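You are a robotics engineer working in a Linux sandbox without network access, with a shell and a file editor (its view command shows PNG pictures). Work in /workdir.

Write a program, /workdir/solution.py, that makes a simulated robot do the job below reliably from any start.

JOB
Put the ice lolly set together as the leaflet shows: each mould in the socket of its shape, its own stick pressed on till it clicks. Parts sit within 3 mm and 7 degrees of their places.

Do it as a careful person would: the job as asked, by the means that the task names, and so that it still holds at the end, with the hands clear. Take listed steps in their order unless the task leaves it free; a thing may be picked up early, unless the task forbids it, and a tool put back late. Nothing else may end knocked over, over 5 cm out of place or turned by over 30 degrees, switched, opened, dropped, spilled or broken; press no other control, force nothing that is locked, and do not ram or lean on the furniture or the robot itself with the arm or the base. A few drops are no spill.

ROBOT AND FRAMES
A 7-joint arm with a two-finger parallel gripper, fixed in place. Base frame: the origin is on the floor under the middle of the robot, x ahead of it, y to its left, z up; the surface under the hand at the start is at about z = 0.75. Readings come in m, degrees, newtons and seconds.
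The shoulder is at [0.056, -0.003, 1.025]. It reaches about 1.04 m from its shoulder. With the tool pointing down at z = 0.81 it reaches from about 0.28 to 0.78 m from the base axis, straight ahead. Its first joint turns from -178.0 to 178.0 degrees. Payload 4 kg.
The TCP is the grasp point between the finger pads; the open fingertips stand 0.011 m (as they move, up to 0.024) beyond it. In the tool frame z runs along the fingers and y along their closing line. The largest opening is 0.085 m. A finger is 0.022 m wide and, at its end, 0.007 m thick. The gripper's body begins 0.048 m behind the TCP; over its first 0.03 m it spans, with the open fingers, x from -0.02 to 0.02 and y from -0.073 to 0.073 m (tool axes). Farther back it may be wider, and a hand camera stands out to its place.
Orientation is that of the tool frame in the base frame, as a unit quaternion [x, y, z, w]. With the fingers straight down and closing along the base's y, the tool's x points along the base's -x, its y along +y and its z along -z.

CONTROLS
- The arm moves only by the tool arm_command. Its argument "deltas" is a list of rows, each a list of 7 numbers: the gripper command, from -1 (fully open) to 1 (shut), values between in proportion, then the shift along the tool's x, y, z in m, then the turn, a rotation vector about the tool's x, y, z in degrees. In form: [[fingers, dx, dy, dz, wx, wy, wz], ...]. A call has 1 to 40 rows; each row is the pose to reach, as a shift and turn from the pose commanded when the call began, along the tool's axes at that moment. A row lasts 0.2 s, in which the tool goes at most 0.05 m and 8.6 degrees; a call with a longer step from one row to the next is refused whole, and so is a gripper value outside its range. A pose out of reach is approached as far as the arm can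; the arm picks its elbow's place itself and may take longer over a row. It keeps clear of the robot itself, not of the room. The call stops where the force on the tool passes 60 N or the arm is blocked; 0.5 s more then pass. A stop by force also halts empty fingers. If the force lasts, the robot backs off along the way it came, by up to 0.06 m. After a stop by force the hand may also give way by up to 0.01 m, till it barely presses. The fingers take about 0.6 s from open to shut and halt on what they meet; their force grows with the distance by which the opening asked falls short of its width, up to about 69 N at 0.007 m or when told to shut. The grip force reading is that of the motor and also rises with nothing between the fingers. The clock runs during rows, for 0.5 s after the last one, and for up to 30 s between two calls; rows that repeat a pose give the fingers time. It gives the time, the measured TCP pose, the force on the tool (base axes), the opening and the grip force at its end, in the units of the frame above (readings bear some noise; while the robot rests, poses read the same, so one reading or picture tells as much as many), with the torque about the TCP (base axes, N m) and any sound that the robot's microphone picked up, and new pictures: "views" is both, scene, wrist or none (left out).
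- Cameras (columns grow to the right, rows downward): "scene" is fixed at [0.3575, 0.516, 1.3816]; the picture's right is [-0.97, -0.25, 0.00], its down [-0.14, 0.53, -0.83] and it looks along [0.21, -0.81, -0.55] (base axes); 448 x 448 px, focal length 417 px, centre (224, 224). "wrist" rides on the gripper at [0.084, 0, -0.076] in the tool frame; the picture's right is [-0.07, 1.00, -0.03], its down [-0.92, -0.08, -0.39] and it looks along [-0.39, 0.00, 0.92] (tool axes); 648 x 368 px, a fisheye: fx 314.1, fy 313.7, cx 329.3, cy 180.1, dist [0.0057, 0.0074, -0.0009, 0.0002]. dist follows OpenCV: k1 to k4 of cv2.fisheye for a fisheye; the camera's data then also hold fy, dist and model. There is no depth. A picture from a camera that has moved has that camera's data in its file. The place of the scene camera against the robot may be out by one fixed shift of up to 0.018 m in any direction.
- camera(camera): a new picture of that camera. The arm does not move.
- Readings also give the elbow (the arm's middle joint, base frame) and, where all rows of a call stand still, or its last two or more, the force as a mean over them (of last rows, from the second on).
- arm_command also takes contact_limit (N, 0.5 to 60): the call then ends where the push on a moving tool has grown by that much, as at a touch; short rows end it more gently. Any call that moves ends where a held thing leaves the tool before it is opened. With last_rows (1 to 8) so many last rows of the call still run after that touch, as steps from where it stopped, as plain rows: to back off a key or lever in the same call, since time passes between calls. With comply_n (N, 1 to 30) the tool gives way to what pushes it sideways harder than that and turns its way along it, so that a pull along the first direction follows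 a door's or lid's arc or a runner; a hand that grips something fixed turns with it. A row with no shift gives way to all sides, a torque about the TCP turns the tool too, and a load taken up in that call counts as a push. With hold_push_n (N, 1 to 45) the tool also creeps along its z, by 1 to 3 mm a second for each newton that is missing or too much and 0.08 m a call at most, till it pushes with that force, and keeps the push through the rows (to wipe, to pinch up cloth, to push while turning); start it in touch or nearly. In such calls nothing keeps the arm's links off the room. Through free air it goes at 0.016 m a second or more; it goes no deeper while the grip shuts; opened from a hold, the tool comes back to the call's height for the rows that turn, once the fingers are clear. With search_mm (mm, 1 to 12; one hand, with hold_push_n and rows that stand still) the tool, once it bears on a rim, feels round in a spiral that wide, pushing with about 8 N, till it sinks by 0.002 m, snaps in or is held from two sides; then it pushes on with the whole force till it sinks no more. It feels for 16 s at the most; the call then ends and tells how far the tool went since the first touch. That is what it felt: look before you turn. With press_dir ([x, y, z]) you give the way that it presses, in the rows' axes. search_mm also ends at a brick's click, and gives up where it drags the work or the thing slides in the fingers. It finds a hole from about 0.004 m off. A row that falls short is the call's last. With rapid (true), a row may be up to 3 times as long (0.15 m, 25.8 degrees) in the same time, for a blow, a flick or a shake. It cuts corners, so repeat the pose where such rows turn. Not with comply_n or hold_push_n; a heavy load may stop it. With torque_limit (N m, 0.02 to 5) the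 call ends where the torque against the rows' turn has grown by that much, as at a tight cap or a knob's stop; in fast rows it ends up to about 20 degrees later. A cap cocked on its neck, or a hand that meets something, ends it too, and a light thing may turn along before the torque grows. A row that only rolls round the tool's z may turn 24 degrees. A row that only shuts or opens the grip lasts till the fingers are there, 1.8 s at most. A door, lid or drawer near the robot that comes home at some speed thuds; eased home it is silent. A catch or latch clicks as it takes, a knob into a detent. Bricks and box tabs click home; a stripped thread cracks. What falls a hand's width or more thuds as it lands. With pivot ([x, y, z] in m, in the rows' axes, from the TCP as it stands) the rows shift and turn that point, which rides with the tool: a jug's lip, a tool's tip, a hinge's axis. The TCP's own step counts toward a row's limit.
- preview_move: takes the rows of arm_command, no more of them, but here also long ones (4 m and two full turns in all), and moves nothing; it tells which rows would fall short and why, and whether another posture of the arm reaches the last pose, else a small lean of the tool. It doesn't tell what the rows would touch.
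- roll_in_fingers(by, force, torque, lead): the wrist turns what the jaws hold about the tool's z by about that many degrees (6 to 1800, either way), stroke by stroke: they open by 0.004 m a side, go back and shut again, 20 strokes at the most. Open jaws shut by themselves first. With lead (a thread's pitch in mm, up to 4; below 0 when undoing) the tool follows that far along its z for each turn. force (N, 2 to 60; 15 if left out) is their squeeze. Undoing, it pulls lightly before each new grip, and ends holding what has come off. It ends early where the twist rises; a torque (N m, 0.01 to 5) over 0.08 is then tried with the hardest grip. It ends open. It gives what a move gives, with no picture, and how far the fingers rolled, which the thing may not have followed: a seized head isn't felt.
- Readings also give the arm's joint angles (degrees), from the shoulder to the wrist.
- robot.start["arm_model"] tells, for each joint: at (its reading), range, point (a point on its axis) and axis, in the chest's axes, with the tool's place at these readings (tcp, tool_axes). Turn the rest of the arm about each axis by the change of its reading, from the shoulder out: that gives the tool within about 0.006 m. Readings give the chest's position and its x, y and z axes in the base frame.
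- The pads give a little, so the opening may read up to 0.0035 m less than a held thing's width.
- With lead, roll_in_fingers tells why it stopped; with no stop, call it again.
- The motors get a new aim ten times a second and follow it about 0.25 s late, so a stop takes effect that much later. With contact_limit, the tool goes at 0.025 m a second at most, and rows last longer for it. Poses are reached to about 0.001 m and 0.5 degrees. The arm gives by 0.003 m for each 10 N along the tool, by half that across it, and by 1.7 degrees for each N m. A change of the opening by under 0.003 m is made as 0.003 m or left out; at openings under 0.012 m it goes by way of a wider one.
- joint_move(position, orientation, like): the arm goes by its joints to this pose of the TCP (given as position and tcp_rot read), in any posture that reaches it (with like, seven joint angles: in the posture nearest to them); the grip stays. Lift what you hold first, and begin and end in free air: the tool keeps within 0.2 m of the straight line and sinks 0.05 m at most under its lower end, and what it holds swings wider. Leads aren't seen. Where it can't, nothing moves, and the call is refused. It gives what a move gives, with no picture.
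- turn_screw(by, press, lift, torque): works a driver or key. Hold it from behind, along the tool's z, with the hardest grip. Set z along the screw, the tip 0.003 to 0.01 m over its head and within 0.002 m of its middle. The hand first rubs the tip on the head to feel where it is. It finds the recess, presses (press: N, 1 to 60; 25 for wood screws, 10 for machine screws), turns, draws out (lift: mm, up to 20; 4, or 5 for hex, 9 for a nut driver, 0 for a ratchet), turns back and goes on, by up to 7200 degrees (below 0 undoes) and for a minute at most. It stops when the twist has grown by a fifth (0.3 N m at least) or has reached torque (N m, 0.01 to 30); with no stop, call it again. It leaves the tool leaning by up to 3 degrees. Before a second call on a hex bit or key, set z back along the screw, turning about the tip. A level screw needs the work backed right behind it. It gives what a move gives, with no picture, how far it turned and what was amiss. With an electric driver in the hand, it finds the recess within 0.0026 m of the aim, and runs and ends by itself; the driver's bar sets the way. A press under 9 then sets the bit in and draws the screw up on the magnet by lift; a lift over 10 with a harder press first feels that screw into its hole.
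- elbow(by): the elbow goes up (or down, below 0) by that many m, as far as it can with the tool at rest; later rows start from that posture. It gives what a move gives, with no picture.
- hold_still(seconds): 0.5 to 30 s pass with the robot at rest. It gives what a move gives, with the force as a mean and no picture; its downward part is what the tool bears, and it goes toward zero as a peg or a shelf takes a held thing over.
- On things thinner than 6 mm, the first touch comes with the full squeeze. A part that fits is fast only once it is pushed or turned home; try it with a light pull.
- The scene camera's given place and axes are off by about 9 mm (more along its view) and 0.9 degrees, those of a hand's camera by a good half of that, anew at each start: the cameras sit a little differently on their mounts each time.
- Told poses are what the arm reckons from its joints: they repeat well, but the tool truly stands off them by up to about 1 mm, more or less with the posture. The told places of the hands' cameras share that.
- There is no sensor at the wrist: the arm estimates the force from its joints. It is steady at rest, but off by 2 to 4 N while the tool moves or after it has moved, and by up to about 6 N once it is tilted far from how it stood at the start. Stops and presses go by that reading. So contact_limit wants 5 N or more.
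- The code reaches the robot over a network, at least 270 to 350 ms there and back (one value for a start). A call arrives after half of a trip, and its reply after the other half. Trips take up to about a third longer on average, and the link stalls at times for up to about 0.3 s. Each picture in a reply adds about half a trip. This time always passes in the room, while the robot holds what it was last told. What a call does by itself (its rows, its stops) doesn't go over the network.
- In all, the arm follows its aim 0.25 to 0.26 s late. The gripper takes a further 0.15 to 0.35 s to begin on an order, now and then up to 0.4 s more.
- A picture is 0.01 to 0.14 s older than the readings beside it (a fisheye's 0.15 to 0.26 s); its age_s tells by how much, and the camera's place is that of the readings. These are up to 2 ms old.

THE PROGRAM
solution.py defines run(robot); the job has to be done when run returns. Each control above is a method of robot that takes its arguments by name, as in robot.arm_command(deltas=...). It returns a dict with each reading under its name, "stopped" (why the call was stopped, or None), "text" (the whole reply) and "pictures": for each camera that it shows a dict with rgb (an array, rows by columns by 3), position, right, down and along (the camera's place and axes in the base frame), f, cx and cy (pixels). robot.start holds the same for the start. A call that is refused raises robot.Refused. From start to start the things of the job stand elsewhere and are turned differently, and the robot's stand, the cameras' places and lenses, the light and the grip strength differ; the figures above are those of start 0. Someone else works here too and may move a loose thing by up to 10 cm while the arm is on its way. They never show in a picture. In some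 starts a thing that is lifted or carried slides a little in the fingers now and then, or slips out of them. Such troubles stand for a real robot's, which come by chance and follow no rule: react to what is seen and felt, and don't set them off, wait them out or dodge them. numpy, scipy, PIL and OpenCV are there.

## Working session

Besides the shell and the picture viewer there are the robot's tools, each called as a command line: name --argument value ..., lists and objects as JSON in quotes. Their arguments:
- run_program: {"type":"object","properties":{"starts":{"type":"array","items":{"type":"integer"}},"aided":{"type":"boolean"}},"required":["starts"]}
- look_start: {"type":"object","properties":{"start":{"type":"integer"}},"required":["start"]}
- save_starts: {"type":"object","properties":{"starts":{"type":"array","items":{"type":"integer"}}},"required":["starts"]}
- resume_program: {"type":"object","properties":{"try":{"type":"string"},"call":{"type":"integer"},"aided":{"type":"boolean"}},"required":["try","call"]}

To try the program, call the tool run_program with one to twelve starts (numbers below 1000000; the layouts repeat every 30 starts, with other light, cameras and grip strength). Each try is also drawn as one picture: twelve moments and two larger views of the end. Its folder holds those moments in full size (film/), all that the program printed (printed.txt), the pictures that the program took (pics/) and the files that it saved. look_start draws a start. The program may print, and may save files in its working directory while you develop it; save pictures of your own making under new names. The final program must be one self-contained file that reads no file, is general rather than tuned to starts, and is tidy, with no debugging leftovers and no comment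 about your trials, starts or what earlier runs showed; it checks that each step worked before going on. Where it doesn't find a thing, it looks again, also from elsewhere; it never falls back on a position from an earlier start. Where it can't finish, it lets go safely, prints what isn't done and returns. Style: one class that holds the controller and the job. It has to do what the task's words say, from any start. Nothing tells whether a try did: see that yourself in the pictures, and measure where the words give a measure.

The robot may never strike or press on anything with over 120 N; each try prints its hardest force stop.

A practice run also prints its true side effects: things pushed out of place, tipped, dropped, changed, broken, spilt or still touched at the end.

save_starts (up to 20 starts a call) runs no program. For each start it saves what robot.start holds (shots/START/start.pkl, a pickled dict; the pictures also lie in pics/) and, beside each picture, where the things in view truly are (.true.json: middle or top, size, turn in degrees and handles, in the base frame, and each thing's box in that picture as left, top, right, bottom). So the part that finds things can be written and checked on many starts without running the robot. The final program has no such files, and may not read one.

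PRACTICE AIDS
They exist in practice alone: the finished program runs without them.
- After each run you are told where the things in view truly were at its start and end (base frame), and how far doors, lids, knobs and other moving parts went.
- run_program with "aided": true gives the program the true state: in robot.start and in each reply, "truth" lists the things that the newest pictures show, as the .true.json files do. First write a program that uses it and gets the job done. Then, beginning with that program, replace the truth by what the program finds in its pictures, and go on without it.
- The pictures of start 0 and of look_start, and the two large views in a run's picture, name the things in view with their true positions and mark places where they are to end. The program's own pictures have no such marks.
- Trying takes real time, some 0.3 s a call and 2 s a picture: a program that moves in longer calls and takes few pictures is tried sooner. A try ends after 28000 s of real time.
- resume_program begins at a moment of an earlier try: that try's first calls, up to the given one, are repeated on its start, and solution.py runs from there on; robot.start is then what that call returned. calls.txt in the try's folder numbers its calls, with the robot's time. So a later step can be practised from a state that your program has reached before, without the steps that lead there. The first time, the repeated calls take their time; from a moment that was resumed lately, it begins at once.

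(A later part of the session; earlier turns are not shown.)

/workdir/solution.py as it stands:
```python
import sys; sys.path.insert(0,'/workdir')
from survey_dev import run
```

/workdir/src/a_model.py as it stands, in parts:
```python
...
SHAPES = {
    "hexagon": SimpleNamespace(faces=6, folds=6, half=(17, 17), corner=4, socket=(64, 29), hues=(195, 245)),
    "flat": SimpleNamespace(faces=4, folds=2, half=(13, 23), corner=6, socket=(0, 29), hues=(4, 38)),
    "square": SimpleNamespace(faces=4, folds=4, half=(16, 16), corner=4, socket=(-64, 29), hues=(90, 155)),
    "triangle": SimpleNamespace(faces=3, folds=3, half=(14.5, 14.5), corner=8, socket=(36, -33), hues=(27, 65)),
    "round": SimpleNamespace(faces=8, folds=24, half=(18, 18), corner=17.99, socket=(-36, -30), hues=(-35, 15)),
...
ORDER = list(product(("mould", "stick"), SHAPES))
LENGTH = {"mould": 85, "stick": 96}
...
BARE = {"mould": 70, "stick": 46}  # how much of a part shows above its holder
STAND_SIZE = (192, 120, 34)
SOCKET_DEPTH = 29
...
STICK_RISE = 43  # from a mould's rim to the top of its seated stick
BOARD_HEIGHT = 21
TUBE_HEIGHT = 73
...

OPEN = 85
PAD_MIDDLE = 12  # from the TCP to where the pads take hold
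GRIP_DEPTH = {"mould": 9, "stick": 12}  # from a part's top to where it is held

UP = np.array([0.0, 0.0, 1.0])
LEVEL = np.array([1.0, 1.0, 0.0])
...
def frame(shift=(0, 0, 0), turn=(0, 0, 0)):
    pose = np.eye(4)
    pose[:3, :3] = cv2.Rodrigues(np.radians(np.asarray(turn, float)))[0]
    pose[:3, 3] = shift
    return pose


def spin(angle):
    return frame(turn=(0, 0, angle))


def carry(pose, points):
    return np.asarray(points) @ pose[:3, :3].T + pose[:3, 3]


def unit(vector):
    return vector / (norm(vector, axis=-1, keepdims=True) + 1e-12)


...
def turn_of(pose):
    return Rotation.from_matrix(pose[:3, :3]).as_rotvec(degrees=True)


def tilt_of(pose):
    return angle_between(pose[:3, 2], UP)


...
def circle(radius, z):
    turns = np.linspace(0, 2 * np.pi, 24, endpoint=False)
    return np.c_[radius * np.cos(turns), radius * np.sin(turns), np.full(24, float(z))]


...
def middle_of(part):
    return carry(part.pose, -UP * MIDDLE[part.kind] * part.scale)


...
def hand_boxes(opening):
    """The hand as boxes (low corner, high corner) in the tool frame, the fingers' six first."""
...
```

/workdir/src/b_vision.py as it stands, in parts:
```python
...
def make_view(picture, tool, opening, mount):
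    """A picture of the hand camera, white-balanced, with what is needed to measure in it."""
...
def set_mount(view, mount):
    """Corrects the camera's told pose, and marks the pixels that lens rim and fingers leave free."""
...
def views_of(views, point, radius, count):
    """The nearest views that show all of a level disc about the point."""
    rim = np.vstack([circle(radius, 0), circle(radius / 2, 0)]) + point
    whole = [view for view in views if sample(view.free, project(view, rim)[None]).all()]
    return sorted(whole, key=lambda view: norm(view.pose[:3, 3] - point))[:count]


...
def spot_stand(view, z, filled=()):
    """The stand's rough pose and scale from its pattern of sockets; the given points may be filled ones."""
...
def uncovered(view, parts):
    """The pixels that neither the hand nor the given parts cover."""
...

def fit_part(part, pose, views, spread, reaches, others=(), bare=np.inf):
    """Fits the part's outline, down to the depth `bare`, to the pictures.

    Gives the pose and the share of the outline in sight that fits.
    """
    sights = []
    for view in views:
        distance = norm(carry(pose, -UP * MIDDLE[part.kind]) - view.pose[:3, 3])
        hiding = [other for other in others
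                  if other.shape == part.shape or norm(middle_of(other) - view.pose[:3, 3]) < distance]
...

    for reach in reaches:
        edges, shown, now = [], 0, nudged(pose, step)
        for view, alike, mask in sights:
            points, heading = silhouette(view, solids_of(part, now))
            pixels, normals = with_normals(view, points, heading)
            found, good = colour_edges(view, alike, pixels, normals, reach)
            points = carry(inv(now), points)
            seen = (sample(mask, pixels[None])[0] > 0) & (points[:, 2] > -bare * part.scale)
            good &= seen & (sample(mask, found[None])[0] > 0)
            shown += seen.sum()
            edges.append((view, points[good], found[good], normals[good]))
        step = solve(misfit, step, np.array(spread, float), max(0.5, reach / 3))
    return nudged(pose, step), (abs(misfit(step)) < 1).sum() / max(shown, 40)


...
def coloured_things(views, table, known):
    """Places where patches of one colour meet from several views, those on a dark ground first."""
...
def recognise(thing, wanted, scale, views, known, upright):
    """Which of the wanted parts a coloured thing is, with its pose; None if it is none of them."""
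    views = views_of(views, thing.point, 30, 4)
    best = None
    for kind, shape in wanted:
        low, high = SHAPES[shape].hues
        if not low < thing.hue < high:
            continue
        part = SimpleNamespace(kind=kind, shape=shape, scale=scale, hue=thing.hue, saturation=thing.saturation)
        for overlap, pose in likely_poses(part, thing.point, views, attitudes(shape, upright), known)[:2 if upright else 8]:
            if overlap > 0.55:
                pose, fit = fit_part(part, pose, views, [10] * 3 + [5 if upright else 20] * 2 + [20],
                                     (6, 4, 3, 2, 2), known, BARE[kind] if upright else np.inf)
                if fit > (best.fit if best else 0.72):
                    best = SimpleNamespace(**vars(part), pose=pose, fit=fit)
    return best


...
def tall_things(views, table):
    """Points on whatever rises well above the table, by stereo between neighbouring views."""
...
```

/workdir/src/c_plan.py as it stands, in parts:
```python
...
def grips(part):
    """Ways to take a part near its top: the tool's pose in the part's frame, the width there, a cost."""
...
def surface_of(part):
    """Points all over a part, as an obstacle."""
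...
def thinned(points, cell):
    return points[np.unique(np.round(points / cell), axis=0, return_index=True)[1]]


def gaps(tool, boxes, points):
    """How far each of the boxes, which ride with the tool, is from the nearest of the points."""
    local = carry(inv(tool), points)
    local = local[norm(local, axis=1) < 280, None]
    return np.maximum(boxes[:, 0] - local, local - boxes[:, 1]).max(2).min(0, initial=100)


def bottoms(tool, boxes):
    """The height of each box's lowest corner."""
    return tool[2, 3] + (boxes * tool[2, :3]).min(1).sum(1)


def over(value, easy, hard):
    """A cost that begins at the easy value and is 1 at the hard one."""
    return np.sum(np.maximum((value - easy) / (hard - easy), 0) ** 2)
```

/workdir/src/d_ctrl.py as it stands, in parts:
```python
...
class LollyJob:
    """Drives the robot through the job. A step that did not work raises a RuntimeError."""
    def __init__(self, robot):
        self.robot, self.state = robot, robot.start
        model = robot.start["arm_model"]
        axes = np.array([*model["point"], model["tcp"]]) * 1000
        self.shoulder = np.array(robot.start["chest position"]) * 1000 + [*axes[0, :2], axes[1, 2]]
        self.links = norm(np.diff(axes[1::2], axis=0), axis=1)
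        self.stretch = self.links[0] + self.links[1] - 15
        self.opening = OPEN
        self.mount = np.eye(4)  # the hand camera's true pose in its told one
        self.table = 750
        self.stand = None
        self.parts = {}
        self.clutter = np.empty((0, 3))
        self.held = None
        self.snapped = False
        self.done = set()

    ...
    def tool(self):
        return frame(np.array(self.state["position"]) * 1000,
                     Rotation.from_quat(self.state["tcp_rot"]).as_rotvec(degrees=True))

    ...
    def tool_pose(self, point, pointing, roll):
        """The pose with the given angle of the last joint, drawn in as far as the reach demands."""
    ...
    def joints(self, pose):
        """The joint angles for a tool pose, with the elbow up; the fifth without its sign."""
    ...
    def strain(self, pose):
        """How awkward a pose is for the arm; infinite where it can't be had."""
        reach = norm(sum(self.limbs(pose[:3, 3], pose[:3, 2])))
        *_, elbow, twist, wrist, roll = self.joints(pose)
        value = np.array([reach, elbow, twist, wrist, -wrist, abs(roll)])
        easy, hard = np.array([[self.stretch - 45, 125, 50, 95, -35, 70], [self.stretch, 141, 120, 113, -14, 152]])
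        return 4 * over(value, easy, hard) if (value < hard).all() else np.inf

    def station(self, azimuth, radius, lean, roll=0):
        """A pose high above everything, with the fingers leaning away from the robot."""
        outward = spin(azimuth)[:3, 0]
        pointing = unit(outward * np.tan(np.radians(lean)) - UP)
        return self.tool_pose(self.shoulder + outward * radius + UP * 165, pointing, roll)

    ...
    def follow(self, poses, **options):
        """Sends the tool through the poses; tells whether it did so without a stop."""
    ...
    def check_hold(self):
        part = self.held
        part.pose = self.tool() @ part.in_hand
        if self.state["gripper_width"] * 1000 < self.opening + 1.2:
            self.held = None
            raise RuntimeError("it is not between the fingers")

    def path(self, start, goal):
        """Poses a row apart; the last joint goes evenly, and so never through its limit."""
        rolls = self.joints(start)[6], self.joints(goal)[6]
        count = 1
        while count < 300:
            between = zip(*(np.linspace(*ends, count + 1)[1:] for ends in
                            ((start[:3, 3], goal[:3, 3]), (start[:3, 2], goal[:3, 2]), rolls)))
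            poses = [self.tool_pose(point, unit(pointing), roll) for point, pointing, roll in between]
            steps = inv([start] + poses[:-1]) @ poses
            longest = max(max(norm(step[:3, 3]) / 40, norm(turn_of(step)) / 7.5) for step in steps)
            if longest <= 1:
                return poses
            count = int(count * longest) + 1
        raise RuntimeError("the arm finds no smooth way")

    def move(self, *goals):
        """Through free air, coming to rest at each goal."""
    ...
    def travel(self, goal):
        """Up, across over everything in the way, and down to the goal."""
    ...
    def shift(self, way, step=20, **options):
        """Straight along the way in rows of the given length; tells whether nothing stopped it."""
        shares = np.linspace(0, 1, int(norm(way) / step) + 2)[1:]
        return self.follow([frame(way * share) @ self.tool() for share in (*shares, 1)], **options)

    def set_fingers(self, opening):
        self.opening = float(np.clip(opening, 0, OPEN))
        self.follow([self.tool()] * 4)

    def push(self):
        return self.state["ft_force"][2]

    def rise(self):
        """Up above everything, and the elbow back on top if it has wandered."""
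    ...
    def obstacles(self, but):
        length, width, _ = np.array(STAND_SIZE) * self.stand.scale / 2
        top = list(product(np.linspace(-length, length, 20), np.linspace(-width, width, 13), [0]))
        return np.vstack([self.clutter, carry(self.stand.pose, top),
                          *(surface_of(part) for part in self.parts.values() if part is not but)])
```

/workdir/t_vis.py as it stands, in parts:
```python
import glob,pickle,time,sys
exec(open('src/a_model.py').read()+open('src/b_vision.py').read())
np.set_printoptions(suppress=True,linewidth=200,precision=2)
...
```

```bash
cd /workdir && python3 - <<'E'
p='src/d_ctrl.py'; s=open(p).read()
s=s.replace('''        rolls = self.joints(start)[6], self.joints(goal)[6]
''','''        rolls = [self.joints(start)[6], self.joints(goal)[6]]
        rolls = [roll + 360 * round((self.state["joint angles"][6] - roll) / 360) * (abs(roll) > 158) for roll in rolls]
''')
s=s.replace("        self.held = None\n        self.snapped","        self.tubes = []\n        self.surveys = 0\n        self.held = None\n        self.snapped")
open(p,'w').write(s)
p='src/b_vision.py'; s=open(p).read()
s=s.replace("def fit_part(part, pose, views, spread, reaches, others=(), bare=np.inf):","def fit_part(part, pose, views, spread, reaches, others):")
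s=s.replace("Fits the part's outline, down to the depth `bare`, to the pictures.","Fits the part's outline, as far down as it is bare, to the pictures.")
s=s.replace("(points[:, 2] > -bare * part.scale)","(points[:, 2] > -part.bare * part.scale)")
s=s.replace("""hue=thing.hue, saturation=thing.saturation)
        for overlap""","""hue=thing.hue, saturation=thing.saturation,
                               bare=BARE[kind] if upright else np.inf)
        for overlap""")
s=s.replace("(6, 4, 3, 2, 2), known, BARE[kind] if upright else np.inf)","(6, 4, 3, 2, 2), known)")
open(p,'w').write(s)
E
cat > src/e_look.py <<'E'
    # ------------------------------------------------------------ looking

    def resting(self, but=None):
        return [part for part in self.parts.values() if part is not self.held and part is not but]

    def look(self):
        """A picture at rest. What the hand holds is measured in it, and then masked out."""
        self.follow([self.tool()], views="wrist")
        view = make_view(self.state["pictures"]["wrist"], self.tool(), self.state["gripper_width"] * 1000, self.mount)
        if self.held:
            if self.measure(self.held, [view]):
                self.held.in_hand = inv(view.tool) @ self.held.pose
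            view.free = uncovered(view, [self.held])
        return view

    def measure(self, part, views):
        """Brings the part's pose up to date; tells whether it was found about where it was."""
        others = self.resting(part)
        pose, fit = fit_part(part, part.pose, views, [2, 2, 2, 2, 2, 4], (8, 5, 3, 2, 2), others)
        if fit < 0.9:
            wide = fit_part(part, part.pose, views, [8] * 6, (28, 22, 16, 12, 8, 5, 3, 2, 2), others)
            pose, fit = max((pose, fit), wide, key=lambda result: result[1])
        if fit > 0.6:
            part.pose = pose
        return fit > 0.6

    def measure_stand(self, guess, views):
        """Brings the stand, and what is in it, up to date by its empty sockets; tells whether they fit."""
        empty = [shape for shape in SHAPES if ("mould", shape) not in self.done]
        fit = 1
        if empty:
            spread = [5, 5, 0, 0, 0, 2 if len(empty) > 1 else 0.1] + [0] * 7
            stand, self.stand = self.stand, guess
            self.carry_along(stand)
            guess, _, fit = fit_stand(guess, views, empty, spread, (10, 6, 3, 2, 2), self.resting())
        if fit > 0.7:
            stand, self.stand = self.stand, guess
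            self.carry_along(stand)
        return fit > 0.7

    def carry_along(self, before):
        for key in self.done:
            self.parts[key].pose = self.stand.pose @ inv(before.pose) @ self.parts[key].pose

    def survey(self):
        """Pictures of the whole table, from other places each time."""
        swing, roll = ((0, 0), (9, 25), (-9, -25))[self.surveys % 3]
        self.surveys += 1
        self.rise()
        views = []
        for radius, lean, azimuths in ((330, 24, np.linspace(-58, 42, 6)), (570, 27, np.linspace(42, -54, 7))):
            for index, azimuth in enumerate(azimuths, self.surveys):
                self.move(self.station(azimuth + swing, radius - 35 * (-1) ** index, lean, roll))
                views.append(self.look())
        return views[::-1]

    def calibrate(self, views):
        """Finds the stand and, on its sockets, the set's size and how the camera sits on the hand."""
        for stand in filter(None, (spot_stand(view, self.table + STAND_SIZE[2]) for view in views)):
            far = views_of(views, stand.pose[:3, 3], 80, 6) or views
            stand, mount, fit = fit_stand(stand, far, SHAPES, [20, 20, 20, 0, 0, 5, 0.1, 0, 0, 0, 1, 1, 1], (10, 8, 5, 3))
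            if fit > 0.8:
                break
        else:
            raise RuntimeError("the stand is not in sight")
        middle = stand.pose[:3, 3]
        outward = unit((middle - self.shoulder) * LEVEL)
        near = []
        for roll, lean, aside, height in ((-120, 0.35, 0, 310), (120, 0.35, 0, 310),
                                          (80, 0.2, -0.1, 150), (0, 0.35, 0, 150), (-80, 0.2, 0.1, 150)):
            pointing = outward * lean + np.cross(UP, outward) * aside - UP
            self.move(self.tool_pose(middle - pointing * height, unit(pointing), roll) @ frame((0.45 * height - 50, 0, 0)))
            near.append(self.look())
        for view in far + near:
            set_mount(view, mount)
        stand, change, fit = fit_stand(stand, far + near, SHAPES, [20, 20, 20, 0, 0, 5, 0.1, 6, 6, 12, 1, 1, 1],
                                       (16, 10, 6, 3, 2, 2))
        if fit < 0.9:
            raise RuntimeError("the pictures of the stand don't agree")
        self.stand, self.mount = stand, mount @ change
        self.table = stand.pose[2, 3] - STAND_SIZE[2] * stand.scale
        for view in views:
            set_mount(view, self.mount)

    def find_stand(self, views):
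        filled = [thing.point for thing in coloured_things(views, self.table, [])]
        for view in views:
            guess = spot_stand(view, self.stand.pose[2, 3], filled)
            if guess and abs(guess.scale - self.stand.scale) < 0.08:
                guess.scale = self.stand.scale
                if self.measure_stand(guess, views_of(views, guess.pose[:3, 3], 80, 4) or [view]):
                    return
        raise RuntimeError("the stand is not in sight")

    def take_stock(self):
        """Finds anew the stand, the loose parts and what else stands about."""
        views = self.survey()
        if self.stand:
            self.find_stand(views)
        else:
            self.calibrate(views)
        self.parts = {key: part for key, part in self.parts.items() if key in self.done or part is self.held}
        for upright in (True, False):
            for thing in coloured_things(views, self.table, self.resting()):
                wanted = [key for key in ORDER if key not in self.parts]
                part = recognise(thing, wanted, self.stand.scale, views, self.resting(), upright)
                if part:
                    self.parts[part.kind, part.shape] = part
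                if part and upright and part.kind == "stick":
                    self.tubes.append(circle(14, self.table + TUBE_HEIGHT * part.scale) + middle_of(part) * LEVEL)
        cloud = tall_things(views, self.table)
        for part in self.resting():
            cloud = cloud[cKDTree(surface_of(part)).query(cloud)[0] > 25]
        tops = thinned(np.vstack([cloud, *self.tubes]), 8)
        columns = np.vstack([tops - UP * drop for drop in range(0, 300, 15)])
        self.clutter = thinned(columns[columns[:, 2] > self.table], 8)

E
cat > src/f_job.py <<'E'
    # ------------------------------------------------------------ planning

    def seat(self, part):
        """Where the part belongs: a mould in its socket, a stick on its mould."""
        if part.kind == "mould":
            return self.stand.pose @ frame(np.array([*SHAPES[part.shape].socket, LENGTH["mould"] - SOCKET_DEPTH]) * part.scale)
        mould = self.parts["mould", part.shape].pose
        return frame(mould[:3, 3] + UP * STICK_RISE * part.scale, UP * np.degrees(np.arctan2(mould[1, 0], mould[0, 0])))

    def crowding(self, tool, opening, obstacles, ground):
        """A cost for how near the hand comes to other things, and to the ground under the part."""
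        boxes = hand_boxes(opening)
        room, lowest = gaps(tool, boxes, obstacles), bottoms(tool, boxes)
        fingers = min(room[:6].min(), lowest[:6].min() - ground)
        body = min(room[6:].min(), lowest[6:].min() - self.table - BOARD_HEIGHT)
        return 12 * (over(fingers, 6, 1) + over(body, 25, 5))

    def reaching(self, tool):
        return self.strain(tool) + self.strain(frame(UP * 110) @ tool) / 2

    def choose_turn(self, part, grip, obstacles):
        """The best of the ways round that the part fits its seat, with its cost."""
        seat = self.seat(part)
        turns = [spin(angle) for angle in np.arange(0, 360, 360 / SHAPES[part.shape].folds)]
        costs = [self.reaching(seat @ turn @ grip.pose) for turn in turns]
        best, least = turns[0], np.inf
        for index in np.argsort(costs):
            if costs[index] < least:
                cost = costs[index] + self.crowding(seat @ turns[index] @ grip.pose, grip.width + 9, obstacles, self.table)
                if cost < least:
                    best, least = turns[index], cost
        return best, least

    def choose_grip(self, part):
        """The grip that suits best both where the part is and where it belongs."""
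        around, others = thinned(self.obstacles(None), 4), thinned(self.obstacles(part), 4)
        ground = surface_of(part)[:, 2].min()
        options = [grip for grip in grips(part) if (part.pose @ grip.pose)[2, 2] < -0.3]
        costs = [grip.cost + self.reaching(part.pose @ grip.pose) for grip in options]
        best, least = None, 70
        for index in np.argsort(costs):
            grip, cost = options[index], costs[index]
            if cost < least:
                cost += self.crowding(part.pose @ grip.pose, grip.width + 18, around, ground)
            if cost < least:
                cost += self.choose_turn(part, grip, others)[1]
            if cost < least:
                best, least = grip, cost
        if not best:
            raise RuntimeError("the hand can't get at it")
        return best

    # ------------------------------------------------------------ the job

    def pick(self, part):
        for _ in range(3):
            grip, expected = self.choose_grip(part), part.pose
            self.opening = grip.width + 18
            self.travel(part.pose @ grip.pose @ frame(-UP * 95))
            views = [self.look()]
            if not self.measure(part, views):
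                raise RuntimeError("it is no longer where it was")
            change = inv(expected) @ part.pose
            if norm(change[:3, 3]) + norm(turn_of(change)) < 18:
                break
        self.move(part.pose @ grip.pose @ frame(-UP * 42))
        if not self.measure(part, [self.look(), *views]):
            raise RuntimeError("it is no longer where it was")
        self.move(part.pose @ grip.pose @ frame(-UP * 34))
        if not self.shift((part.pose @ grip.pose - self.tool())[:3, 3], 4, contact_limit=9):
            raise RuntimeError("the fingers met something")
        self.set_fingers(grip.width - SQUEEZE[part.kind])
        part.in_hand, part.width, part.bare = inv(self.tool()) @ part.pose, grip.width, np.inf
        self.held, self.snapped = part, False
        self.check_hold()
        self.shift((part.pose[:3, 2] if tilt_of(part.pose) < 45 else UP) * 58, 12)

    def held_over(self, part, turn, height):
        """The tool's pose that has the held part so far above its seat."""
        return frame(UP * height) @ self.seat(part) @ turn @ inv(part.in_hand)

    def line_up(self, part):
        """Brings the held part over its seat, with an eye on both; tells whether the seat is there."""
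        grip = SimpleNamespace(pose=inv(part.in_hand), width=part.width)
        turn, cost = self.choose_turn(part, grip, self.obstacles(part))
        if cost > 100:
            raise RuntimeError("the hand can't get at its seat")
        views = []
        for go, height in ((self.travel, 120), (self.move, 72)):
            go(self.held_over(part, turn, height))
            views.append(self.look())
            if not (self.measure_stand(self.stand, views) if part.kind == "mould"
                    else self.measure(self.parts["mould", part.shape], views)):
                return False
        self.move(self.held_over(part, turn, 62))
        return True

    def push_home(self, part):
        """Lowers the part by feel, and presses a stick on till it clicks; tells whether it went home."""
        def way(height=0):
            return (self.seat(part) - part.pose)[:3, 3] + UP * height

        if self.shift(way(ENTRY[part.kind] + 6), 5, contact_limit=9):
            self.shift(way(ENTRY[part.kind] + 4))
            self.shift(way(-8) * UP, 1.5, contact_limit=9)
        if way()[2] < -5:
            return False
        for _ in range(14):
            if part.kind == "mould" or self.snapped or self.push() > 48:
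                break
            self.shift(-UP * 1.3)
        return part.kind == "mould" or self.snapped

    def let_go(self):
        """Takes the load off, opens the fingers a little and draws them back."""
        self.held = None
        self.shift(UP * np.clip(self.push() / 6, 0.1, 8), 2)
        self.set_fingers(self.state["gripper_width"] * 1000 + 10)
        self.shift(self.tool()[:3, 2] * -60, 15)

    def place(self, part):
        self.pick(part)
        for _ in range(5):
            if not self.line_up(part):
                self.take_stock()
            elif self.push_home(part):
                break
            else:
                self.shift(UP * 60, 12)
        else:
            raise RuntimeError("it does not go in")
        self.let_go()
        part.bare = SEATED_BARE[part.kind]
        self.measure(part, [self.look()])
        self.done.add((part.kind, part.shape))

    def work(self):
        self.take_stock()
        for key in ORDER:
            if abs(self.state["joint angles"][2]) > 40:
                self.rise()
            self.place(self.parts[key])
        self.rise()


def run(robot):
    LollyJob(robot).work()
E
python3 - <<'E'
p='src/a_model.py'; s=open(p).read()
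s=s.replace('''STAND_SIZE =''','''SEATED_BARE = {"mould": 53, "stick": 42}  # and how much above its seat
ENTRY = {"mould": 31, "stick": 8}  # the last of its way, on which it may catch on a rim
STAND_SIZE =''')
s=s.replace('''where it is held
''','''where it is held
SQUEEZE = {"mould": 5, "stick": 10}  # how far the fingers are told to close beyond its width
''')
open(p,'w').write(s)
E
cat > dev_hooks.py <<'E'


# ==== DEV ONLY
import sys as _s, pickle as _p, time as _t, traceback as _tb
np.set_printoptions(suppress=True, linewidth=200, precision=1)
class _Rec:
    def __init__(s, r): s.r=r; s.start=r.start; s.Refused=r.Refused; s.log=[]; s.T={}; s.note(r.start)
    def note(s, o): s.T.update({t['name']:t for t in o.get('truth',[])})
    def __getattr__(s, n):
        def f(**k):
            try: o=getattr(s.r,n)(**k)
            except s.Refused as e: s.log.append((n,k,str(e))); print('   REFUSED',n,e); raise
            s.log.append((n,k,{**o,'pictures':{c:{**p,'rgb':cv2.imencode('.png',p['rgb'])[1]} for c,p in (o.get('pictures') or {}).items()}})); s.note(o)
            if o.get('stopped') or o.get('heard'): print('   #%d'%len(s.log),str(o.get('stopped'))[:110],o.get('heard'),o['ft_force'],o['gripper_width'])
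            return o
        return f
def _fmt(T): return '%s %s'%(T[:3,3],turn_of(T))
def _hook(R):
    global fit_part, fit_stand
    last={}
    fp,fs=fit_part,fit_stand
    def fit_part(*a): r=fp(*a); last.setdefault('f',[]).append(round(float(r[1]),2)); return r
    def fit_stand(*a): r=fs(*a); last.setdefault('f',[]).append(round(float(r[2]),2)); return r
    def terr(p):
        t=R.T.get(f'{p.shape} lolly {p.kind}')
        return '' if not t else 'err %s tilt %.1f/%d'%(np.r_[(carry(p.pose,[0,0,-LENGTH[p.kind]/2*p.scale])-np.array(t['centre'])*1000)],tilt_of(p.pose),t['tilt'])
    def wrap(n,after):
        g=getattr(LollyJob,n,None)
        if not g: return
        def f(j,*a,**k):
            b=a[0].pose.copy() if a and hasattr(a[0],'pose') else None; last['f']=[]; t=_t.process_time()
            if n=='place': print('==',a[0].kind,a[0].shape,'call',len(R.log),'clock',j.state['clock'],'at',a[0].pose[:3,3],'tilt %.0f'%tilt_of(a[0].pose))
            try: r=g(j,*a,**k)
            except RuntimeError as e: print('  !!',n,'#%d'%len(R.log),e); raise
            print('  ',n,after(j,a,r,b,_t.process_time()-t)); return r
        setattr(LollyJob,n,f)
    wrap('measure',lambda j,a,r,b,t:'#%d %s%s %s d %s %s %s'%(len(R.log),a[0].kind,'*' if a[0] is j.held else '',last['f'],(a[0].pose-b)[:3,3],turn_of(a[0].pose@inv(b)),terr(a[0])))
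    wrap('measure_stand',lambda j,a,r,b,t:'#%d %s d %s %.1f'%(len(R.log),last['f'],(j.stand.pose-b)[:2,3],turn_of(j.stand.pose@inv(b))[2]))
    wrap('choose_grip',lambda j,a,r,b,t:'tilt %.0f cost %.1f q %s t%.1f'%(180-tilt_of(r.pose),r.cost,j.joints(b@r.pose).round(),t))
    wrap('pick',lambda j,a,r,b,t:'w %.1f/%.1f F %s q %s'%(j.state['gripper_width']*1000,a[0].width,j.state['gripper_force'],np.round(j.state['joint angles'])))
    wrap('push_home',lambda j,a,r,b,t:'%s off %s F %s q %s'%(r,(a[0].pose-j.seat(a[0]))[:3,3],j.state['ft_force'],np.round(j.state['joint angles'])))
    wrap('take_stock',lambda j,a,r,b,t:'#%d stand %s k %.3f parts %d %s'%(len(R.log),_fmt(j.stand.pose),j.stand.scale,len(j.parts),' '.join('%s%s:%.2f/%.0f'%(p.shape[0],p.kind[0],p.fit,tilt_of(p.pose)) for k,p in j.parts.items() if k not in j.done)))
_run=run
def run(robot):
    R=_Rec(robot); _hook(R)
    try: _run(R)
    except Exception: _tb.print_exc(file=_s.stdout)
    finally:
        if not hasattr(robot,'replay'): _p.dump((robot.start,R.log),open('log.pkl','wb'))
        print('calls',len(R.log))
E
cat > build.sh <<'E'
#!/bin/bash
cd /workdir; cat src/[a-f]_*.py > solution.py
[ "$1" = dev ] && cat dev_hooks.py >> solution.py
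python3 -m py_compile solution.py && wc -l solution.py
E
chmod +x build.sh; ./build.sh dev
```

```text
1108 solution.py
```

run_program --starts '[1]' --aided true

```text
start 1: the program ran to its end; ended at 155 s after 70 calls; force stops 0; side effects: none; picture: runs/011_start1/film.png
truly, at the start (base frame, m): lolly stand middle [0.494, -0.188, 0.77], turned -124.0 degrees; round lolly mould middle [0.547, 0.123, 0.813], turned 122.0 degrees; square lolly mould middle [0.68, 0.003, 0.813], turned -64.0 degrees; flat lolly mould middle [0.511, 0.036, 0.813], turned 146.0 degrees; hexagon lolly mould middle [0.635, 0.091, 0.813], turned -5.0 degrees; triangle lolly mould middle [0.595, 0.007, 0.813], turned -41.0 degrees; round lolly stick middle [0.45, -0.494, 0.823], turned -97.0 degrees; square lolly stick middle [0.448, -0.4, 0.823], turned -122.0 degrees; flat lolly stick middle [0.537, -0.402, 0.823], turned -57.0 degrees; hexagon lolly stick middle [0.618, -0.431, 0.823], turned -82.0 degrees; triangle lolly stick middle [0.544, -0.496, 0.823], turned -117.0 degrees; stick board middle [0.518, -0.474, 0.788], turned -97.0 degrees; porridge oats box middle [0.241, -0.723, 0.856], turned -31.0 degrees
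truly, at the end (base frame, m): lolly stand middle [0.495, -0.188, 0.77], turned -124.0 degrees; round lolly mould middle [0.547, 0.123, 0.813], turned 122.0 degrees; square lolly mould middle [0.68, 0.003, 0.813], turned -64.0 degrees; flat lolly mould middle [0.509, 0.035, 0.813], turned 145.0 degrees; hexagon lolly mould middle [0.484, -0.253, 0.798], turned -64.0 degrees; triangle lolly mould middle [0.595, 0.007, 0.813], turned -41.0 degrees; round lolly stick middle [0.45, -0.494, 0.823], turned -97.0 degrees; square lolly stick middle [0.448, -0.4, 0.823], turned -122.0 degrees; flat lolly stick middle [0.537, -0.402, 0.823], turned -57.0 degrees; hexagon lolly stick middle [0.618, -0.431, 0.823], turned -82.0 degrees; triangle lolly stick middle [0.544, -0.496, 0.823], turned -117.0 degrees; mould board middle [0.603, 0.08, 0.768], turned -104.0 degrees; kitchen scale middle [0.421, 0.393, 0.763], turned -76.0 degrees; lolly leaflet middle [0.855, -0.249, 0.887], turned -94.0 degrees
truly, parts that move: kitchen scale tare button slides from 0 (shut) to 2 (open) mm: -0 at the start, -0 to -0 on the way, -0 at the end
72.   0.  61. -11.] t0.3
   measure #43 mould [1.0] d [-0.3 -0.1 -0.3] [-0.  -0.4 -2.2] err [-0.3 -0.5 -0.9] tilt 0.5/0
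   measure #45 mould [0.99] d [-0.1  0.1 -0. ] [-0.  -0.2 -0.2] err [-0.3 -0.4 -0.9] tilt 0.6/0
   pick w 31.2/31.6 F 24.6 q [ 12.  42.   5.  69.  -3.  68. -12.]
   measure #51 mould* [0.96] d [-0.2 -0.6 -1.6] [ 1.8  0.5 -0.2] err [-0.7  1.  -2.5] tilt 2.1/1
   measure_stand #51 [0.99] d [-0.1  0.1] -0.1
   measure #53 mould* [0.95] d [0.4 0.4 0.4] [-0.2 -0.1 -0.3] err [-0.4  0.1 -2.6] tilt 0.4/1
   measure_stand #53 [0.98] d [ 0.1 -0. ] 0.0
   #58 stopped in row 10: the force on the tool changed by as much as was asked; the commanded pose now lies on the r None [-2.0, -0.1, 1.2] 0.0312
   push_home True off [ 0.5  0.2 -0.6] F [-2.0, -0.1, 1.2] q [-17.  38.  20.  95. -15.  49. -21.]
   measure #62 mould [0.61, 0.62] d [-0.5 -0.5  0.4] [-1.5 -2.1  0.1] err [ 1.1 -0.7 -1.3] tilt 2.4/0
   choose_grip tilt 5 cost 0.1 q [  3.  34.   0.  97.   3.  52. -35.] t0.1
   measure #64 mould [0.99] d [-0.3  0.2 -0.8] [-0.8 -1.6 -0.2] err [ 0.3 -1.  -0.6] tilt 2.1/0
   measure #66 mould [0.98] d [-0.2 -0.  -0.1] [ 0.1  0.  -0. ] err [ 0.1 -1.  -0.7] tilt 2.1/0
   #70 stopped in row 5: the held thing left the tool; the commanded pose is now the measured one None [-1.5, -0.7, -1.0] 0.0192
  !! pick #70 it is not between the fingers
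Traceback (most recent call last):
  File "solution.py", line 1104, in run
    try: _run(R)
         ~~~~^^^
  File "solution.py", line 1058, in run
    LollyJob(robot).work()
    ~~~~~~~~~~~~~~~~~~~~^^
  File "solution.py", line 1053, in work
    self.place(self.parts[key])
    ~~~~~~~~~~^^^^^^^^^^^^^^^^^
  File "solution.py", line 1033, in place
    self.pick(part)
    ~~~~~~~~~^^^^^^
  File "solution.py", line 1091, in f
    try: r=g(j,*a,**k)
           ~^^^^^^^^^^
  File "solution.py", line 987, in pick
    self.shift((part.pose[:3, 2] if tilt_of(part.pose) < 45 else UP) * 58, 12)
    ~~~~~~~~~~^^^^^^^^^^^^^^^^^^^^^^^^^^^^^^^^^^^^^^^^^^^^^^^^^^^^^^^^^^^^^^^^
  File "solution.py", line 762, in shift
    return self.follow([frame(way * share) @ self.tool() for share in (*shares, 1)], **options)
           ~~~~~~~~~~~^^^^^^^^^^^^^^^^^^^^^^^^^^^^^^^^^^^^^^^^^^^^^^^^^^^^^^^^^^^^^^^^^^^^^^^^^
  File "solution.py", line 709, in follow
    self.check_hold()
    ~~~~~~~~~~~~~~~^^
  File "solution.py", line 720, in check_hold
    raise RuntimeError("it is not between the fingers")
RuntimeError: it is not between the fingers
calls 70
```

```bash
cd /workdir && cat > showlog.py <<'E'
import pickle,sys,numpy as np
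s,L=pickle.load(open(f'runs/{sys.argv[1]}/log.pkl','rb'))
for i in range(int(sys.argv[2]),min(int(sys.argv[3]),len(L))+1):
    n,k,o=L[i-1]
    if isinstance(o,str): print(i,n,o); continue
    d=k.get('deltas',[[0]*7])
    print(i,o['clock'],n[:3],len(d),'ask %.1f'%(42.5*(1-d[-1][0])),{a:b for a,b in k.items() if a not in('deltas','position','orientation','like')},np.round(np.array(o['position'])*1000,1).tolist(),'F',o['ft_force'],'w',o['gripper_width'],o['gripper_force'],str(o['stopped'] or '')[:50],o.get('heard') or '')
E
python3 showlog.py 011_start1 44 70; python3 - <<'E'
import cv2,numpy as np
d='/workdir/runs/011_start1/pics/'
im=[cv2.imread(d+'%03d_wrist.png'%i) for i in (45,51,53,62,64,66)]
cv2.imwrite('/workdir/v/a.png',np.vstack([np.hstack(im[i:i+2]) for i in (0,2,4)]))
E
```

```text
Traceback (most recent call last):
  File "/workdir/showlog.py", line 2, in <module>
    s,L=pickle.load(open(f'runs/{sys.argv[1]}/log.pkl','rb'))
                    ~~~~^^^^^^^^^^^^^^^^^^^^^^^^^^^^^^^^^^^^
FileNotFoundError: [Errno 2] No such file or directory: 'runs/011_start1/log.pkl'
[ WARN:0@0.027] global loadsave.cpp:275 findDecoder imread_('/workdir/runs/011_start1/pics/053_wrist.png'): can't open/read file: check file path/integrity
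[ WARN:0@0.027] global loadsave.cpp:275 findDecoder imread_('/workdir/runs/011_start1/pics/062_wrist.png'): can't open/read file: check file path/integrity
[ WARN:0@0.027] global loadsave.cpp:275 findDecoder imread_('/workdir/runs/011_start1/pics/064_wrist.png'): can't open/read file: check file path/integrity
[ WARN:0@0.027] global loadsave.cpp:275 findDecoder imread_('/workdir/runs/011_start1/pics/066_wrist.png'): can't open/read file: check file path/integrity
Traceback (most recent call last):
  File "<stdin>", line 4, in <module>
ValueError: all the input arrays must have same number of dimensions, but the array at index 0 has 3 dimension(s) and the array at index 1 has 2 dimension(s)
```

View /workdir/v/a.png

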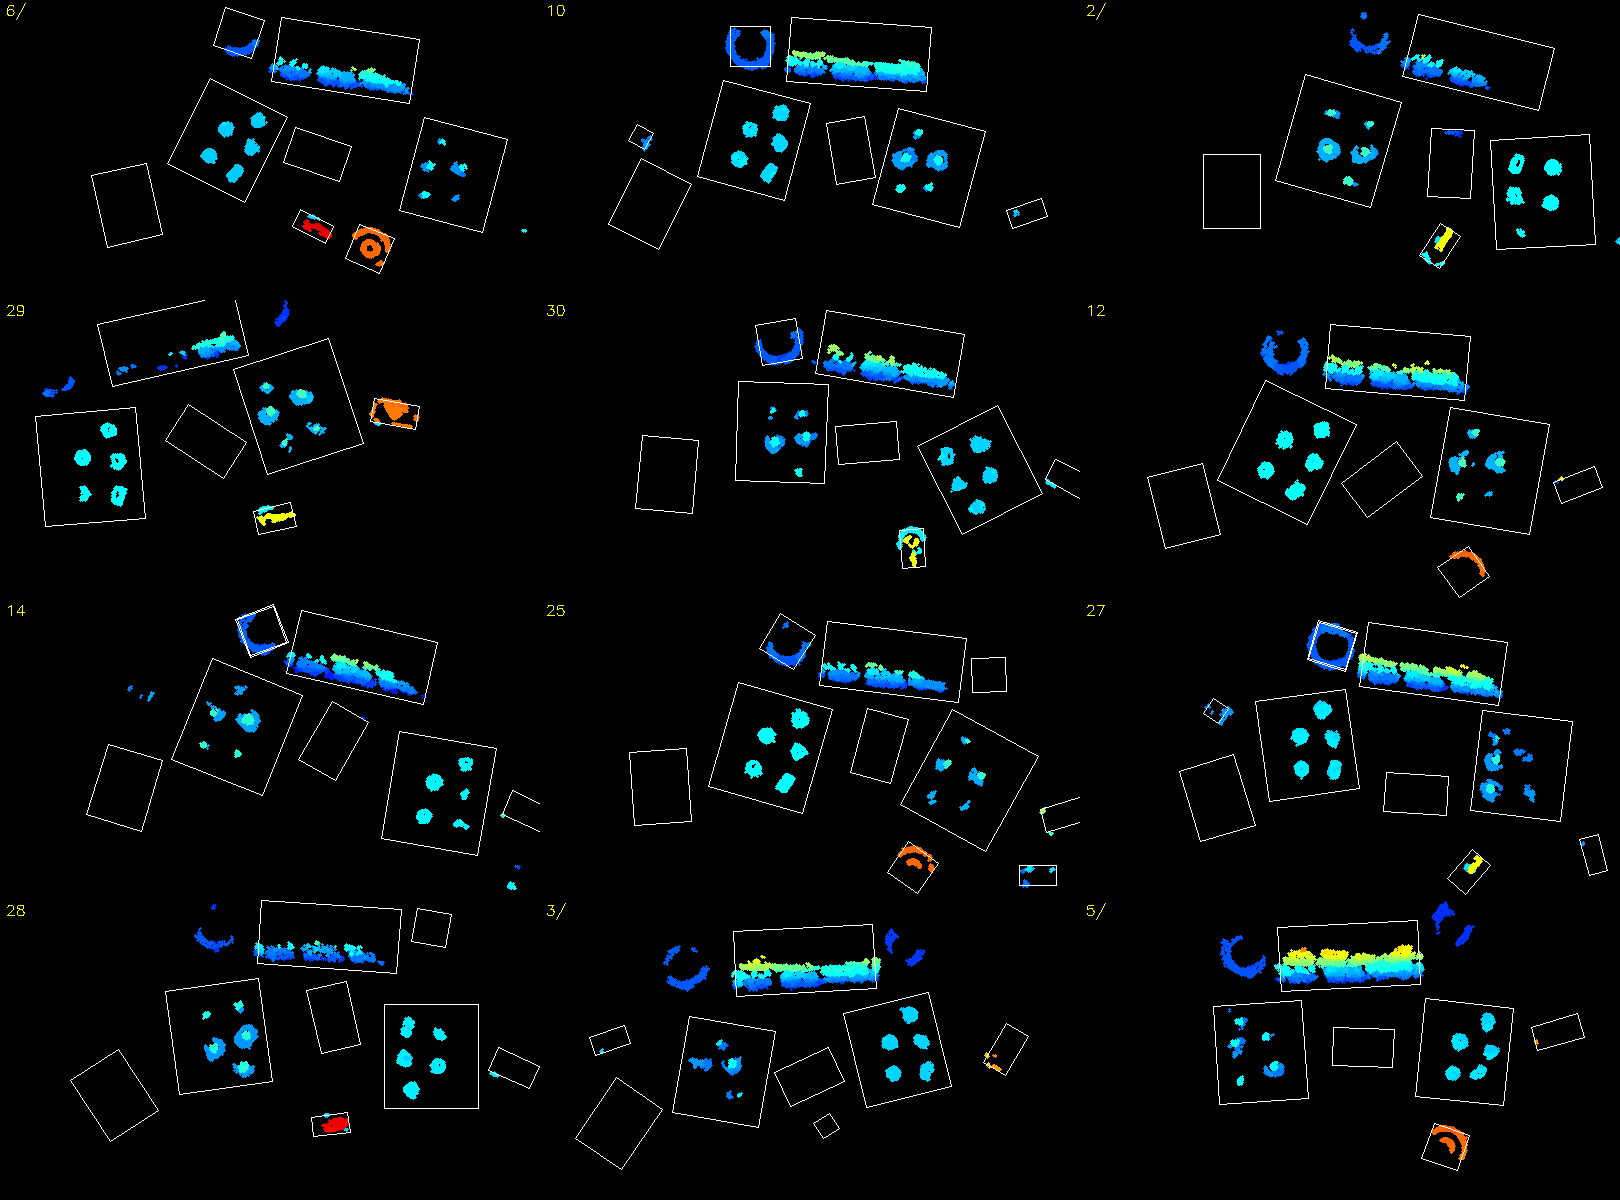

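```bash
cd /workdir && ls -la runs/011_start1; ls runs/011_start1/pics | tr '\n' ' '; head -20 runs/011_start1/printed.txt | cut -c1-250
```

```text
total 1136
drwxr-xr-x  4 agent agent    4096 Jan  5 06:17 .
drwxr-xr-x 23 agent agent    4096 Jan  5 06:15 ..
-rw-r--r--  1 agent agent    1554 Jan  1  1970 calls.txt
drwxr-xr-x  2 agent agent    4096 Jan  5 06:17 film
-rw-r--r--  1 agent agent 1077897 Jan  1  1970 film.png
drwxr-xr-x  2 agent agent    4096 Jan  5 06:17 pics
-rw-r--r--  1 agent agent    2737 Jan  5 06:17 printed.txt
-rw-r--r--  1 agent agent   53951 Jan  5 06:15 solution.py
000_scene.json 000_scene.png 000_wrist.json 000_wrist.png 006_wrist.json 006_wrist.png 009_wrist.json 009_wrist.png 012_wrist.json 012_wrist.png 014_wrist.json 014_wrist.png 017_wrist.json 017_wrist.png 020_wrist.json 020_wrist.png 022_wrist.json 022_wrist.png 025_wrist.json 025_wrist.png 028_wrist.json 028_wrist.png 030_wrist.json 030_wrist.png 033_wrist.json 033_wrist.png 035_wrist.json 035_wrist.png 038_wrist.json 038_wrist.png 041_wrist.json 041_wrist.png 045_wrist.json 045_wrist.png 048_wrist.json 048_wrist.png 051_wrist.json 051_wrist.png 054_wrist.json 054_wrist.png 058_wrist.json 058_wrist.png 060_wrist.json 060_wrist.png 069_wrist.json 069_wrist.png 071_wrist.json 071_wrist.png 082_wrist.json 082_wrist.png 085_wrist.json 085_wrist.png 087_wrist.json 087_wrist.png    take_stock #40 stand [ 494.4 -188.   784.3] [  -0.    -0.  -123.8] k 0.930 parts 10 sm:1.00/1 hm:1.00/0 rm:1.00/0 tm:1.00/0 fm:1.00/0 fs:1.00/0 ss:0.99/1 rs:0.99/1 hs:0.99/1 ts:0.98/1
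   choose_grip tilt 0 cost 0.0 q [  9.  46.   0.  72.   0.  61. -11.] t0.3
   measure #43 mould [1.0] d [-0.3 -0.1 -0.3] [-0.  -0.4 -2.2] err [-0.3 -0.5 -0.9] tilt 0.5/0
   measure #45 mould [0.99] d [-0.1  0.1 -0. ] [-0.  -0.2 -0.2] err [-0.3 -0.4 -0.9] tilt 0.6/0
   pick w 31.2/31.6 F 24.6 q [ 12.  42.   5.  69.  -3.  68. -12.]
   measure #51 mould* [0.96] d [-0.2 -0.6 -1.6] [ 1.8  0.5 -0.2] err [-0.7  1.  -2.5] tilt 2.1/1
   measure_stand #51 [0.99] d [-0.1  0.1] -0.1
   measure #53 mould* [0.95] d [0.4 0.4 0.4] [-0.2 -0.1 -0.3] err [-0.4  0.1 -2.6] tilt 0.4/1
   measure_stand #53 [0.98] d [ 0.1 -0. ] 0.0
   #58 stopped in row 10: the force on the tool changed by as much as was asked; the commanded pose now lies on the r None [-2.0, -0.1, 1.2] 0.0312
   push_home True off [ 0.5  0.2 -0.6] F [-2.0, -0.1, 1.2] q [-17.  38.  20.  95. -15.  49. -21.]
   measure #62 mould [0.61, 0.62] d [-0.5 -0.5  0.4] [-1.5 -2.1  0.1] err [ 1.1 -0.7 -1.3] tilt 2.4/0
   choose_grip tilt 5 cost 0.1 q [  3.  34.   0.  97.   3.  52. -35.] t0.1
   measure #64 mould [0.99] d [-0.3  0.2 -0.8] [-0.8 -1.6 -0.2] err [ 0.3 -1.  -0.6] tilt 2.1/0
   measure #66 mould [0.98] d [-0.2 -0.  -0.1] [ 0.1  0.  -0. ] err [ 0.1 -1.  -0.7] tilt 2.1/0
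   #70 stopped in row 5: the held thing left the tool; the commanded pose is now the measured one None [-1.5, -0.7, -1.0] 0.0192
  !! pick #70 it is not between the fingers
Traceback (most recent call last):
  File "solution.py", line 1104, in run
    try: _run(R)
```

```bash
cd /workdir && python3 - <<'E'
p='dev_hooks.py'; s=open(p).read()
s=s.replace("if not hasattr(robot,'replay'):","if 'REPLAY' not in globals():")
s=s.replace("    wrap('measure',","    wrap('place',lambda j,a,r,b,t:'ok')\n    wrap('measure',")
open(p,'w').write(s)
p='src/f_job.py'; s=open(p).read()
s=s.replace('''        part.in_hand, part.width, part.bare = inv(self.tool()) @ part.pose, grip.width, np.inf
''','''        part.origin, part.in_hand = part.pose, inv(self.tool()) @ part.pose
        part.width, part.bare = grip.width, np.inf
''')
s=s[:s.index('    def work(self):')]+'''    def back_off(self):
        """Puts what the hand holds back where it was, and takes the hand out of the way."""
        with suppress(RuntimeError, self.robot.Refused):
            if self.held:
                self.travel(frame(UP * 70) @ self.held.origin @ inv(self.held.in_hand))
                self.shift(-UP * 72, 2, contact_limit=9)
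                self.let_go()
        with suppress(RuntimeError, self.robot.Refused):
            if not self.held:
                self.set_fingers(self.state["gripper_width"] * 1000 + 12)
            self.shift(self.tool()[:3, 2] * -30, 10)
            self.rise()

    def work(self):
        for key in ORDER:
            for attempt in range(ATTEMPTS):
                try:
                    if attempt or key not in self.parts:
                        self.take_stock()
                    elif abs(self.state["joint angles"][2]) > 40:
                        self.rise()
                    if key not in self.parts:
                        raise RuntimeError("it is not in sight")
                    self.place(self.parts[key])
                    break
                except (RuntimeError, self.robot.Refused) as trouble:
                    print(f"The {key[1]} {key[0]}: {trouble}.")
                    self.back_off()
            else:
                break
        self.back_off()
        missing = [f"the {shape} {kind}" for kind, shape in ORDER if (kind, shape) not in self.done]
        print("Not in place: " + ", ".join(missing) + "." if missing else "The set is put together.")


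def run(robot):
    LollyJob(robot).work()
'''
open(p,'w').write(s)
p='src/a_model.py'; s=open(p).read()
s=s.replace("OPEN = 85\n","ATTEMPTS = 6\nOPEN = 85\n")
open(p,'w').write(s)
E
./build.sh dev
cat > pics.py <<'E'
import pickle,sys,cv2,numpy as np
s,L=pickle.load(open(f'runs/{sys.argv[1]}/log.pkl','rb'))
im=[cv2.putText(np.ascontiguousarray(cv2.imdecode(L[int(i)-1][2]['pictures']['wrist']['rgb'],1)[...,::-1]),i,(5,20),0,0.6,(0,255,255)) for i in sys.argv[2:]]
if len(im)%2: im.append(im[0]*0)
cv2.imwrite('v/a.png',np.vstack([np.hstack(im[i:i+2]) for i in range(0,len(im),2)]))
E
```

```text
1137 solution.py
```

run_program --starts '[1]' --aided true

```text
start 1: the program ran to its end; ended at 759 s after 353 calls; force stops 0; side effects: none; picture: runs/012_start1/film.png
truly, at the start (base frame, m): lolly stand middle [0.494, -0.188, 0.77], turned -124.0 degrees; round lolly mould middle [0.547, 0.123, 0.813], turned 122.0 degrees; square lolly mould middle [0.68, 0.003, 0.813], turned -64.0 degrees; flat lolly mould middle [0.511, 0.036, 0.813], turned 146.0 degrees; hexagon lolly mould middle [0.635, 0.091, 0.813], turned -5.0 degrees; triangle lolly mould middle [0.595, 0.007, 0.813], turned -41.0 degrees; round lolly stick middle [0.45, -0.494, 0.823], turned -97.0 degrees; square lolly stick middle [0.448, -0.4, 0.823], turned -122.0 degrees; flat lolly stick middle [0.537, -0.402, 0.823], turned -57.0 degrees; hexagon lolly stick middle [0.618, -0.431, 0.823], turned -82.0 degrees; triangle lolly stick middle [0.544, -0.496, 0.823], turned -117.0 degrees; stick board middle [0.518, -0.474, 0.788], turned -97.0 degrees; porridge oats box middle [0.241, -0.723, 0.856], turned -31.0 degrees
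truly, at the end (base frame, m): lolly stand middle [0.496, -0.189, 0.77], turned -124.0 degrees; round lolly mould middle [0.546, 0.123, 0.813], turned 122.0 degrees; square lolly mould middle [0.551, -0.154, 0.798], turned -124.0 degrees; flat lolly mould middle [0.519, -0.204, 0.798], turned -123.0 degrees; hexagon lolly mould middle [0.485, -0.254, 0.798], turned -124.0 degrees; triangle lolly mould middle [0.594, 0.006, 0.813], turned -48.0 degrees; round lolly stick middle [0.45, -0.494, 0.823], turned -97.0 degrees; square lolly stick middle [0.448, -0.4, 0.823], turned -122.0 degrees; flat lolly stick middle [0.537, -0.402, 0.823], turned -57.0 degrees; hexagon lolly stick middle [0.618, -0.431, 0.823], turned -82.0 degrees; triangle lolly stick middle [0.544, -0.496, 0.823], turned -117.0 degrees; mould board middle [0.602, 0.08, 0.768], turned -104.0 degrees; large lid middle [0.884, 0.089, 0.82], turned -82.0 degrees
truly, parts that move: kitchen scale tare button slides from 0 (shut) to 2 (open) mm: -0 at the start, -0 to -0 on the way, -0 at the end
e #225 mould [1.0] d [-0.2  0.1 -0.5] [ 0.3 -0.1 -0. ] err [-1.1 -0.8 -0.9] tilt 0.8/0
   measure #227 mould [1.0] d [ 0.2 -0.   0.1] [-0.1  0.2 -0. ] err [-1.  -0.8 -0.7] tilt 0.6/0
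  !! pick #230 it is not between the fingers
  !! place #230 it is not between the fingers
The triangle mould: it is not between the fingers.
   measure_stand #261 [1.0] d [0.1 0.1] -0.4
   take_stock #261 stand [ 495.3 -189.2  784.6] [  -0.     0.  -123.6] k 0.930 parts 10 rm:1.00/0 tm:1.00/0 ss:1.00/1 rs:0.99/2 fs:0.99/1 hs:1.00/1 ts:0.98/2
== mould triangle call 261 clock 554.0 at [593.9   4.5 852.6] tilt 0
   choose_grip tilt 0 cost 0.0 q [ 0. 41.  0. 84.  0. 55. 18.] t0.3
   measure #264 mould [1.0] d [ 0.2 -0.  -0.6] [ 0.2 -0.3  0.7] err [-0.6 -1.4 -0.6] tilt 0.6/0
   measure #266 mould [1.0] d [-0.   0.1  0.4] [-0.   0.3 -0.2] err [-0.8 -1.3 -0.1] tilt 0.3/0
  !! pick #269 it is not between the fingers
  !! place #269 it is not between the fingers
The triangle mould: it is not between the fingers.
   measure_stand #300 [1.0] d [-0.2  0.8] -0.3
   take_stock #300 stand [ 495.5 -189.1  784.6] [   0.     0.  -123.8] k 0.930 parts 10 tm:1.00/1 ss:0.98/0 rm:1.00/0 fs:0.99/1 rs:1.00/0 hs:1.00/1 ts:1.00/1
== mould triangle call 300 clock 636.5 at [592.7   4.8 852.3] tilt 1
   choose_grip tilt 0 cost 0.0 q [ 0. 40.  0. 85.  0. 54. 14.] t0.3
   measure #303 mould [1.0] d [ 0.  -0.1  0.1] [-0.3  0.3 -0.9] err [-1.  -1.2 -0.1] tilt 0.4/0
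   measure #305 mould [1.0] d [-0.2  0.1 -0.6] [ 0.1 -0.3  0.2] err [-1.  -1.  -0.7] tilt 0.7/0
  !! pick #308 it is not between the fingers
  !! place #308 it is not between the fingers
The triangle mould: it is not between the fingers.
   measure_stand #338 [1.0] d [0.9 0.7] -1.0
   take_stock #338 stand [ 495.3 -188.9  784.6] [  -0.    -0.  -123.6] k 0.930 parts 10 fs:1.00/1 tm:1.00/0 rm:1.00/0 ss:1.00/0 rs:0.98/1 hs:0.99/1 ts:0.97/1
== mould triangle call 338 clock 717.9 at [592.6   4.5 852.4] tilt 0
   choose_grip tilt 0 cost 0.0 q [ 0. 40.  0. 84.  0. 55. 12.] t0.3
   measure #341 mould [1.0] d [ 0.1  0.1 -0.1] [ 0.3 -0.2 -0. ] err [-0.9 -1.3 -0.3] tilt 0.7/0
   measure #343 mould [1.0] d [-0.1 -0.1 -0.4] [-0.  -0.1  0.2] err [-0.9 -1.4 -0.7] tilt 0.8/0
  !! pick #346 it is not between the fingers
  !! place #346 it is not between the fingers
The triangle mould: it is not between the fingers.
Not in place: the triangle mould, the round mould, the hexagon stick, the flat stick, the square stick, the triangle stick, the round stick.
calls 353
```

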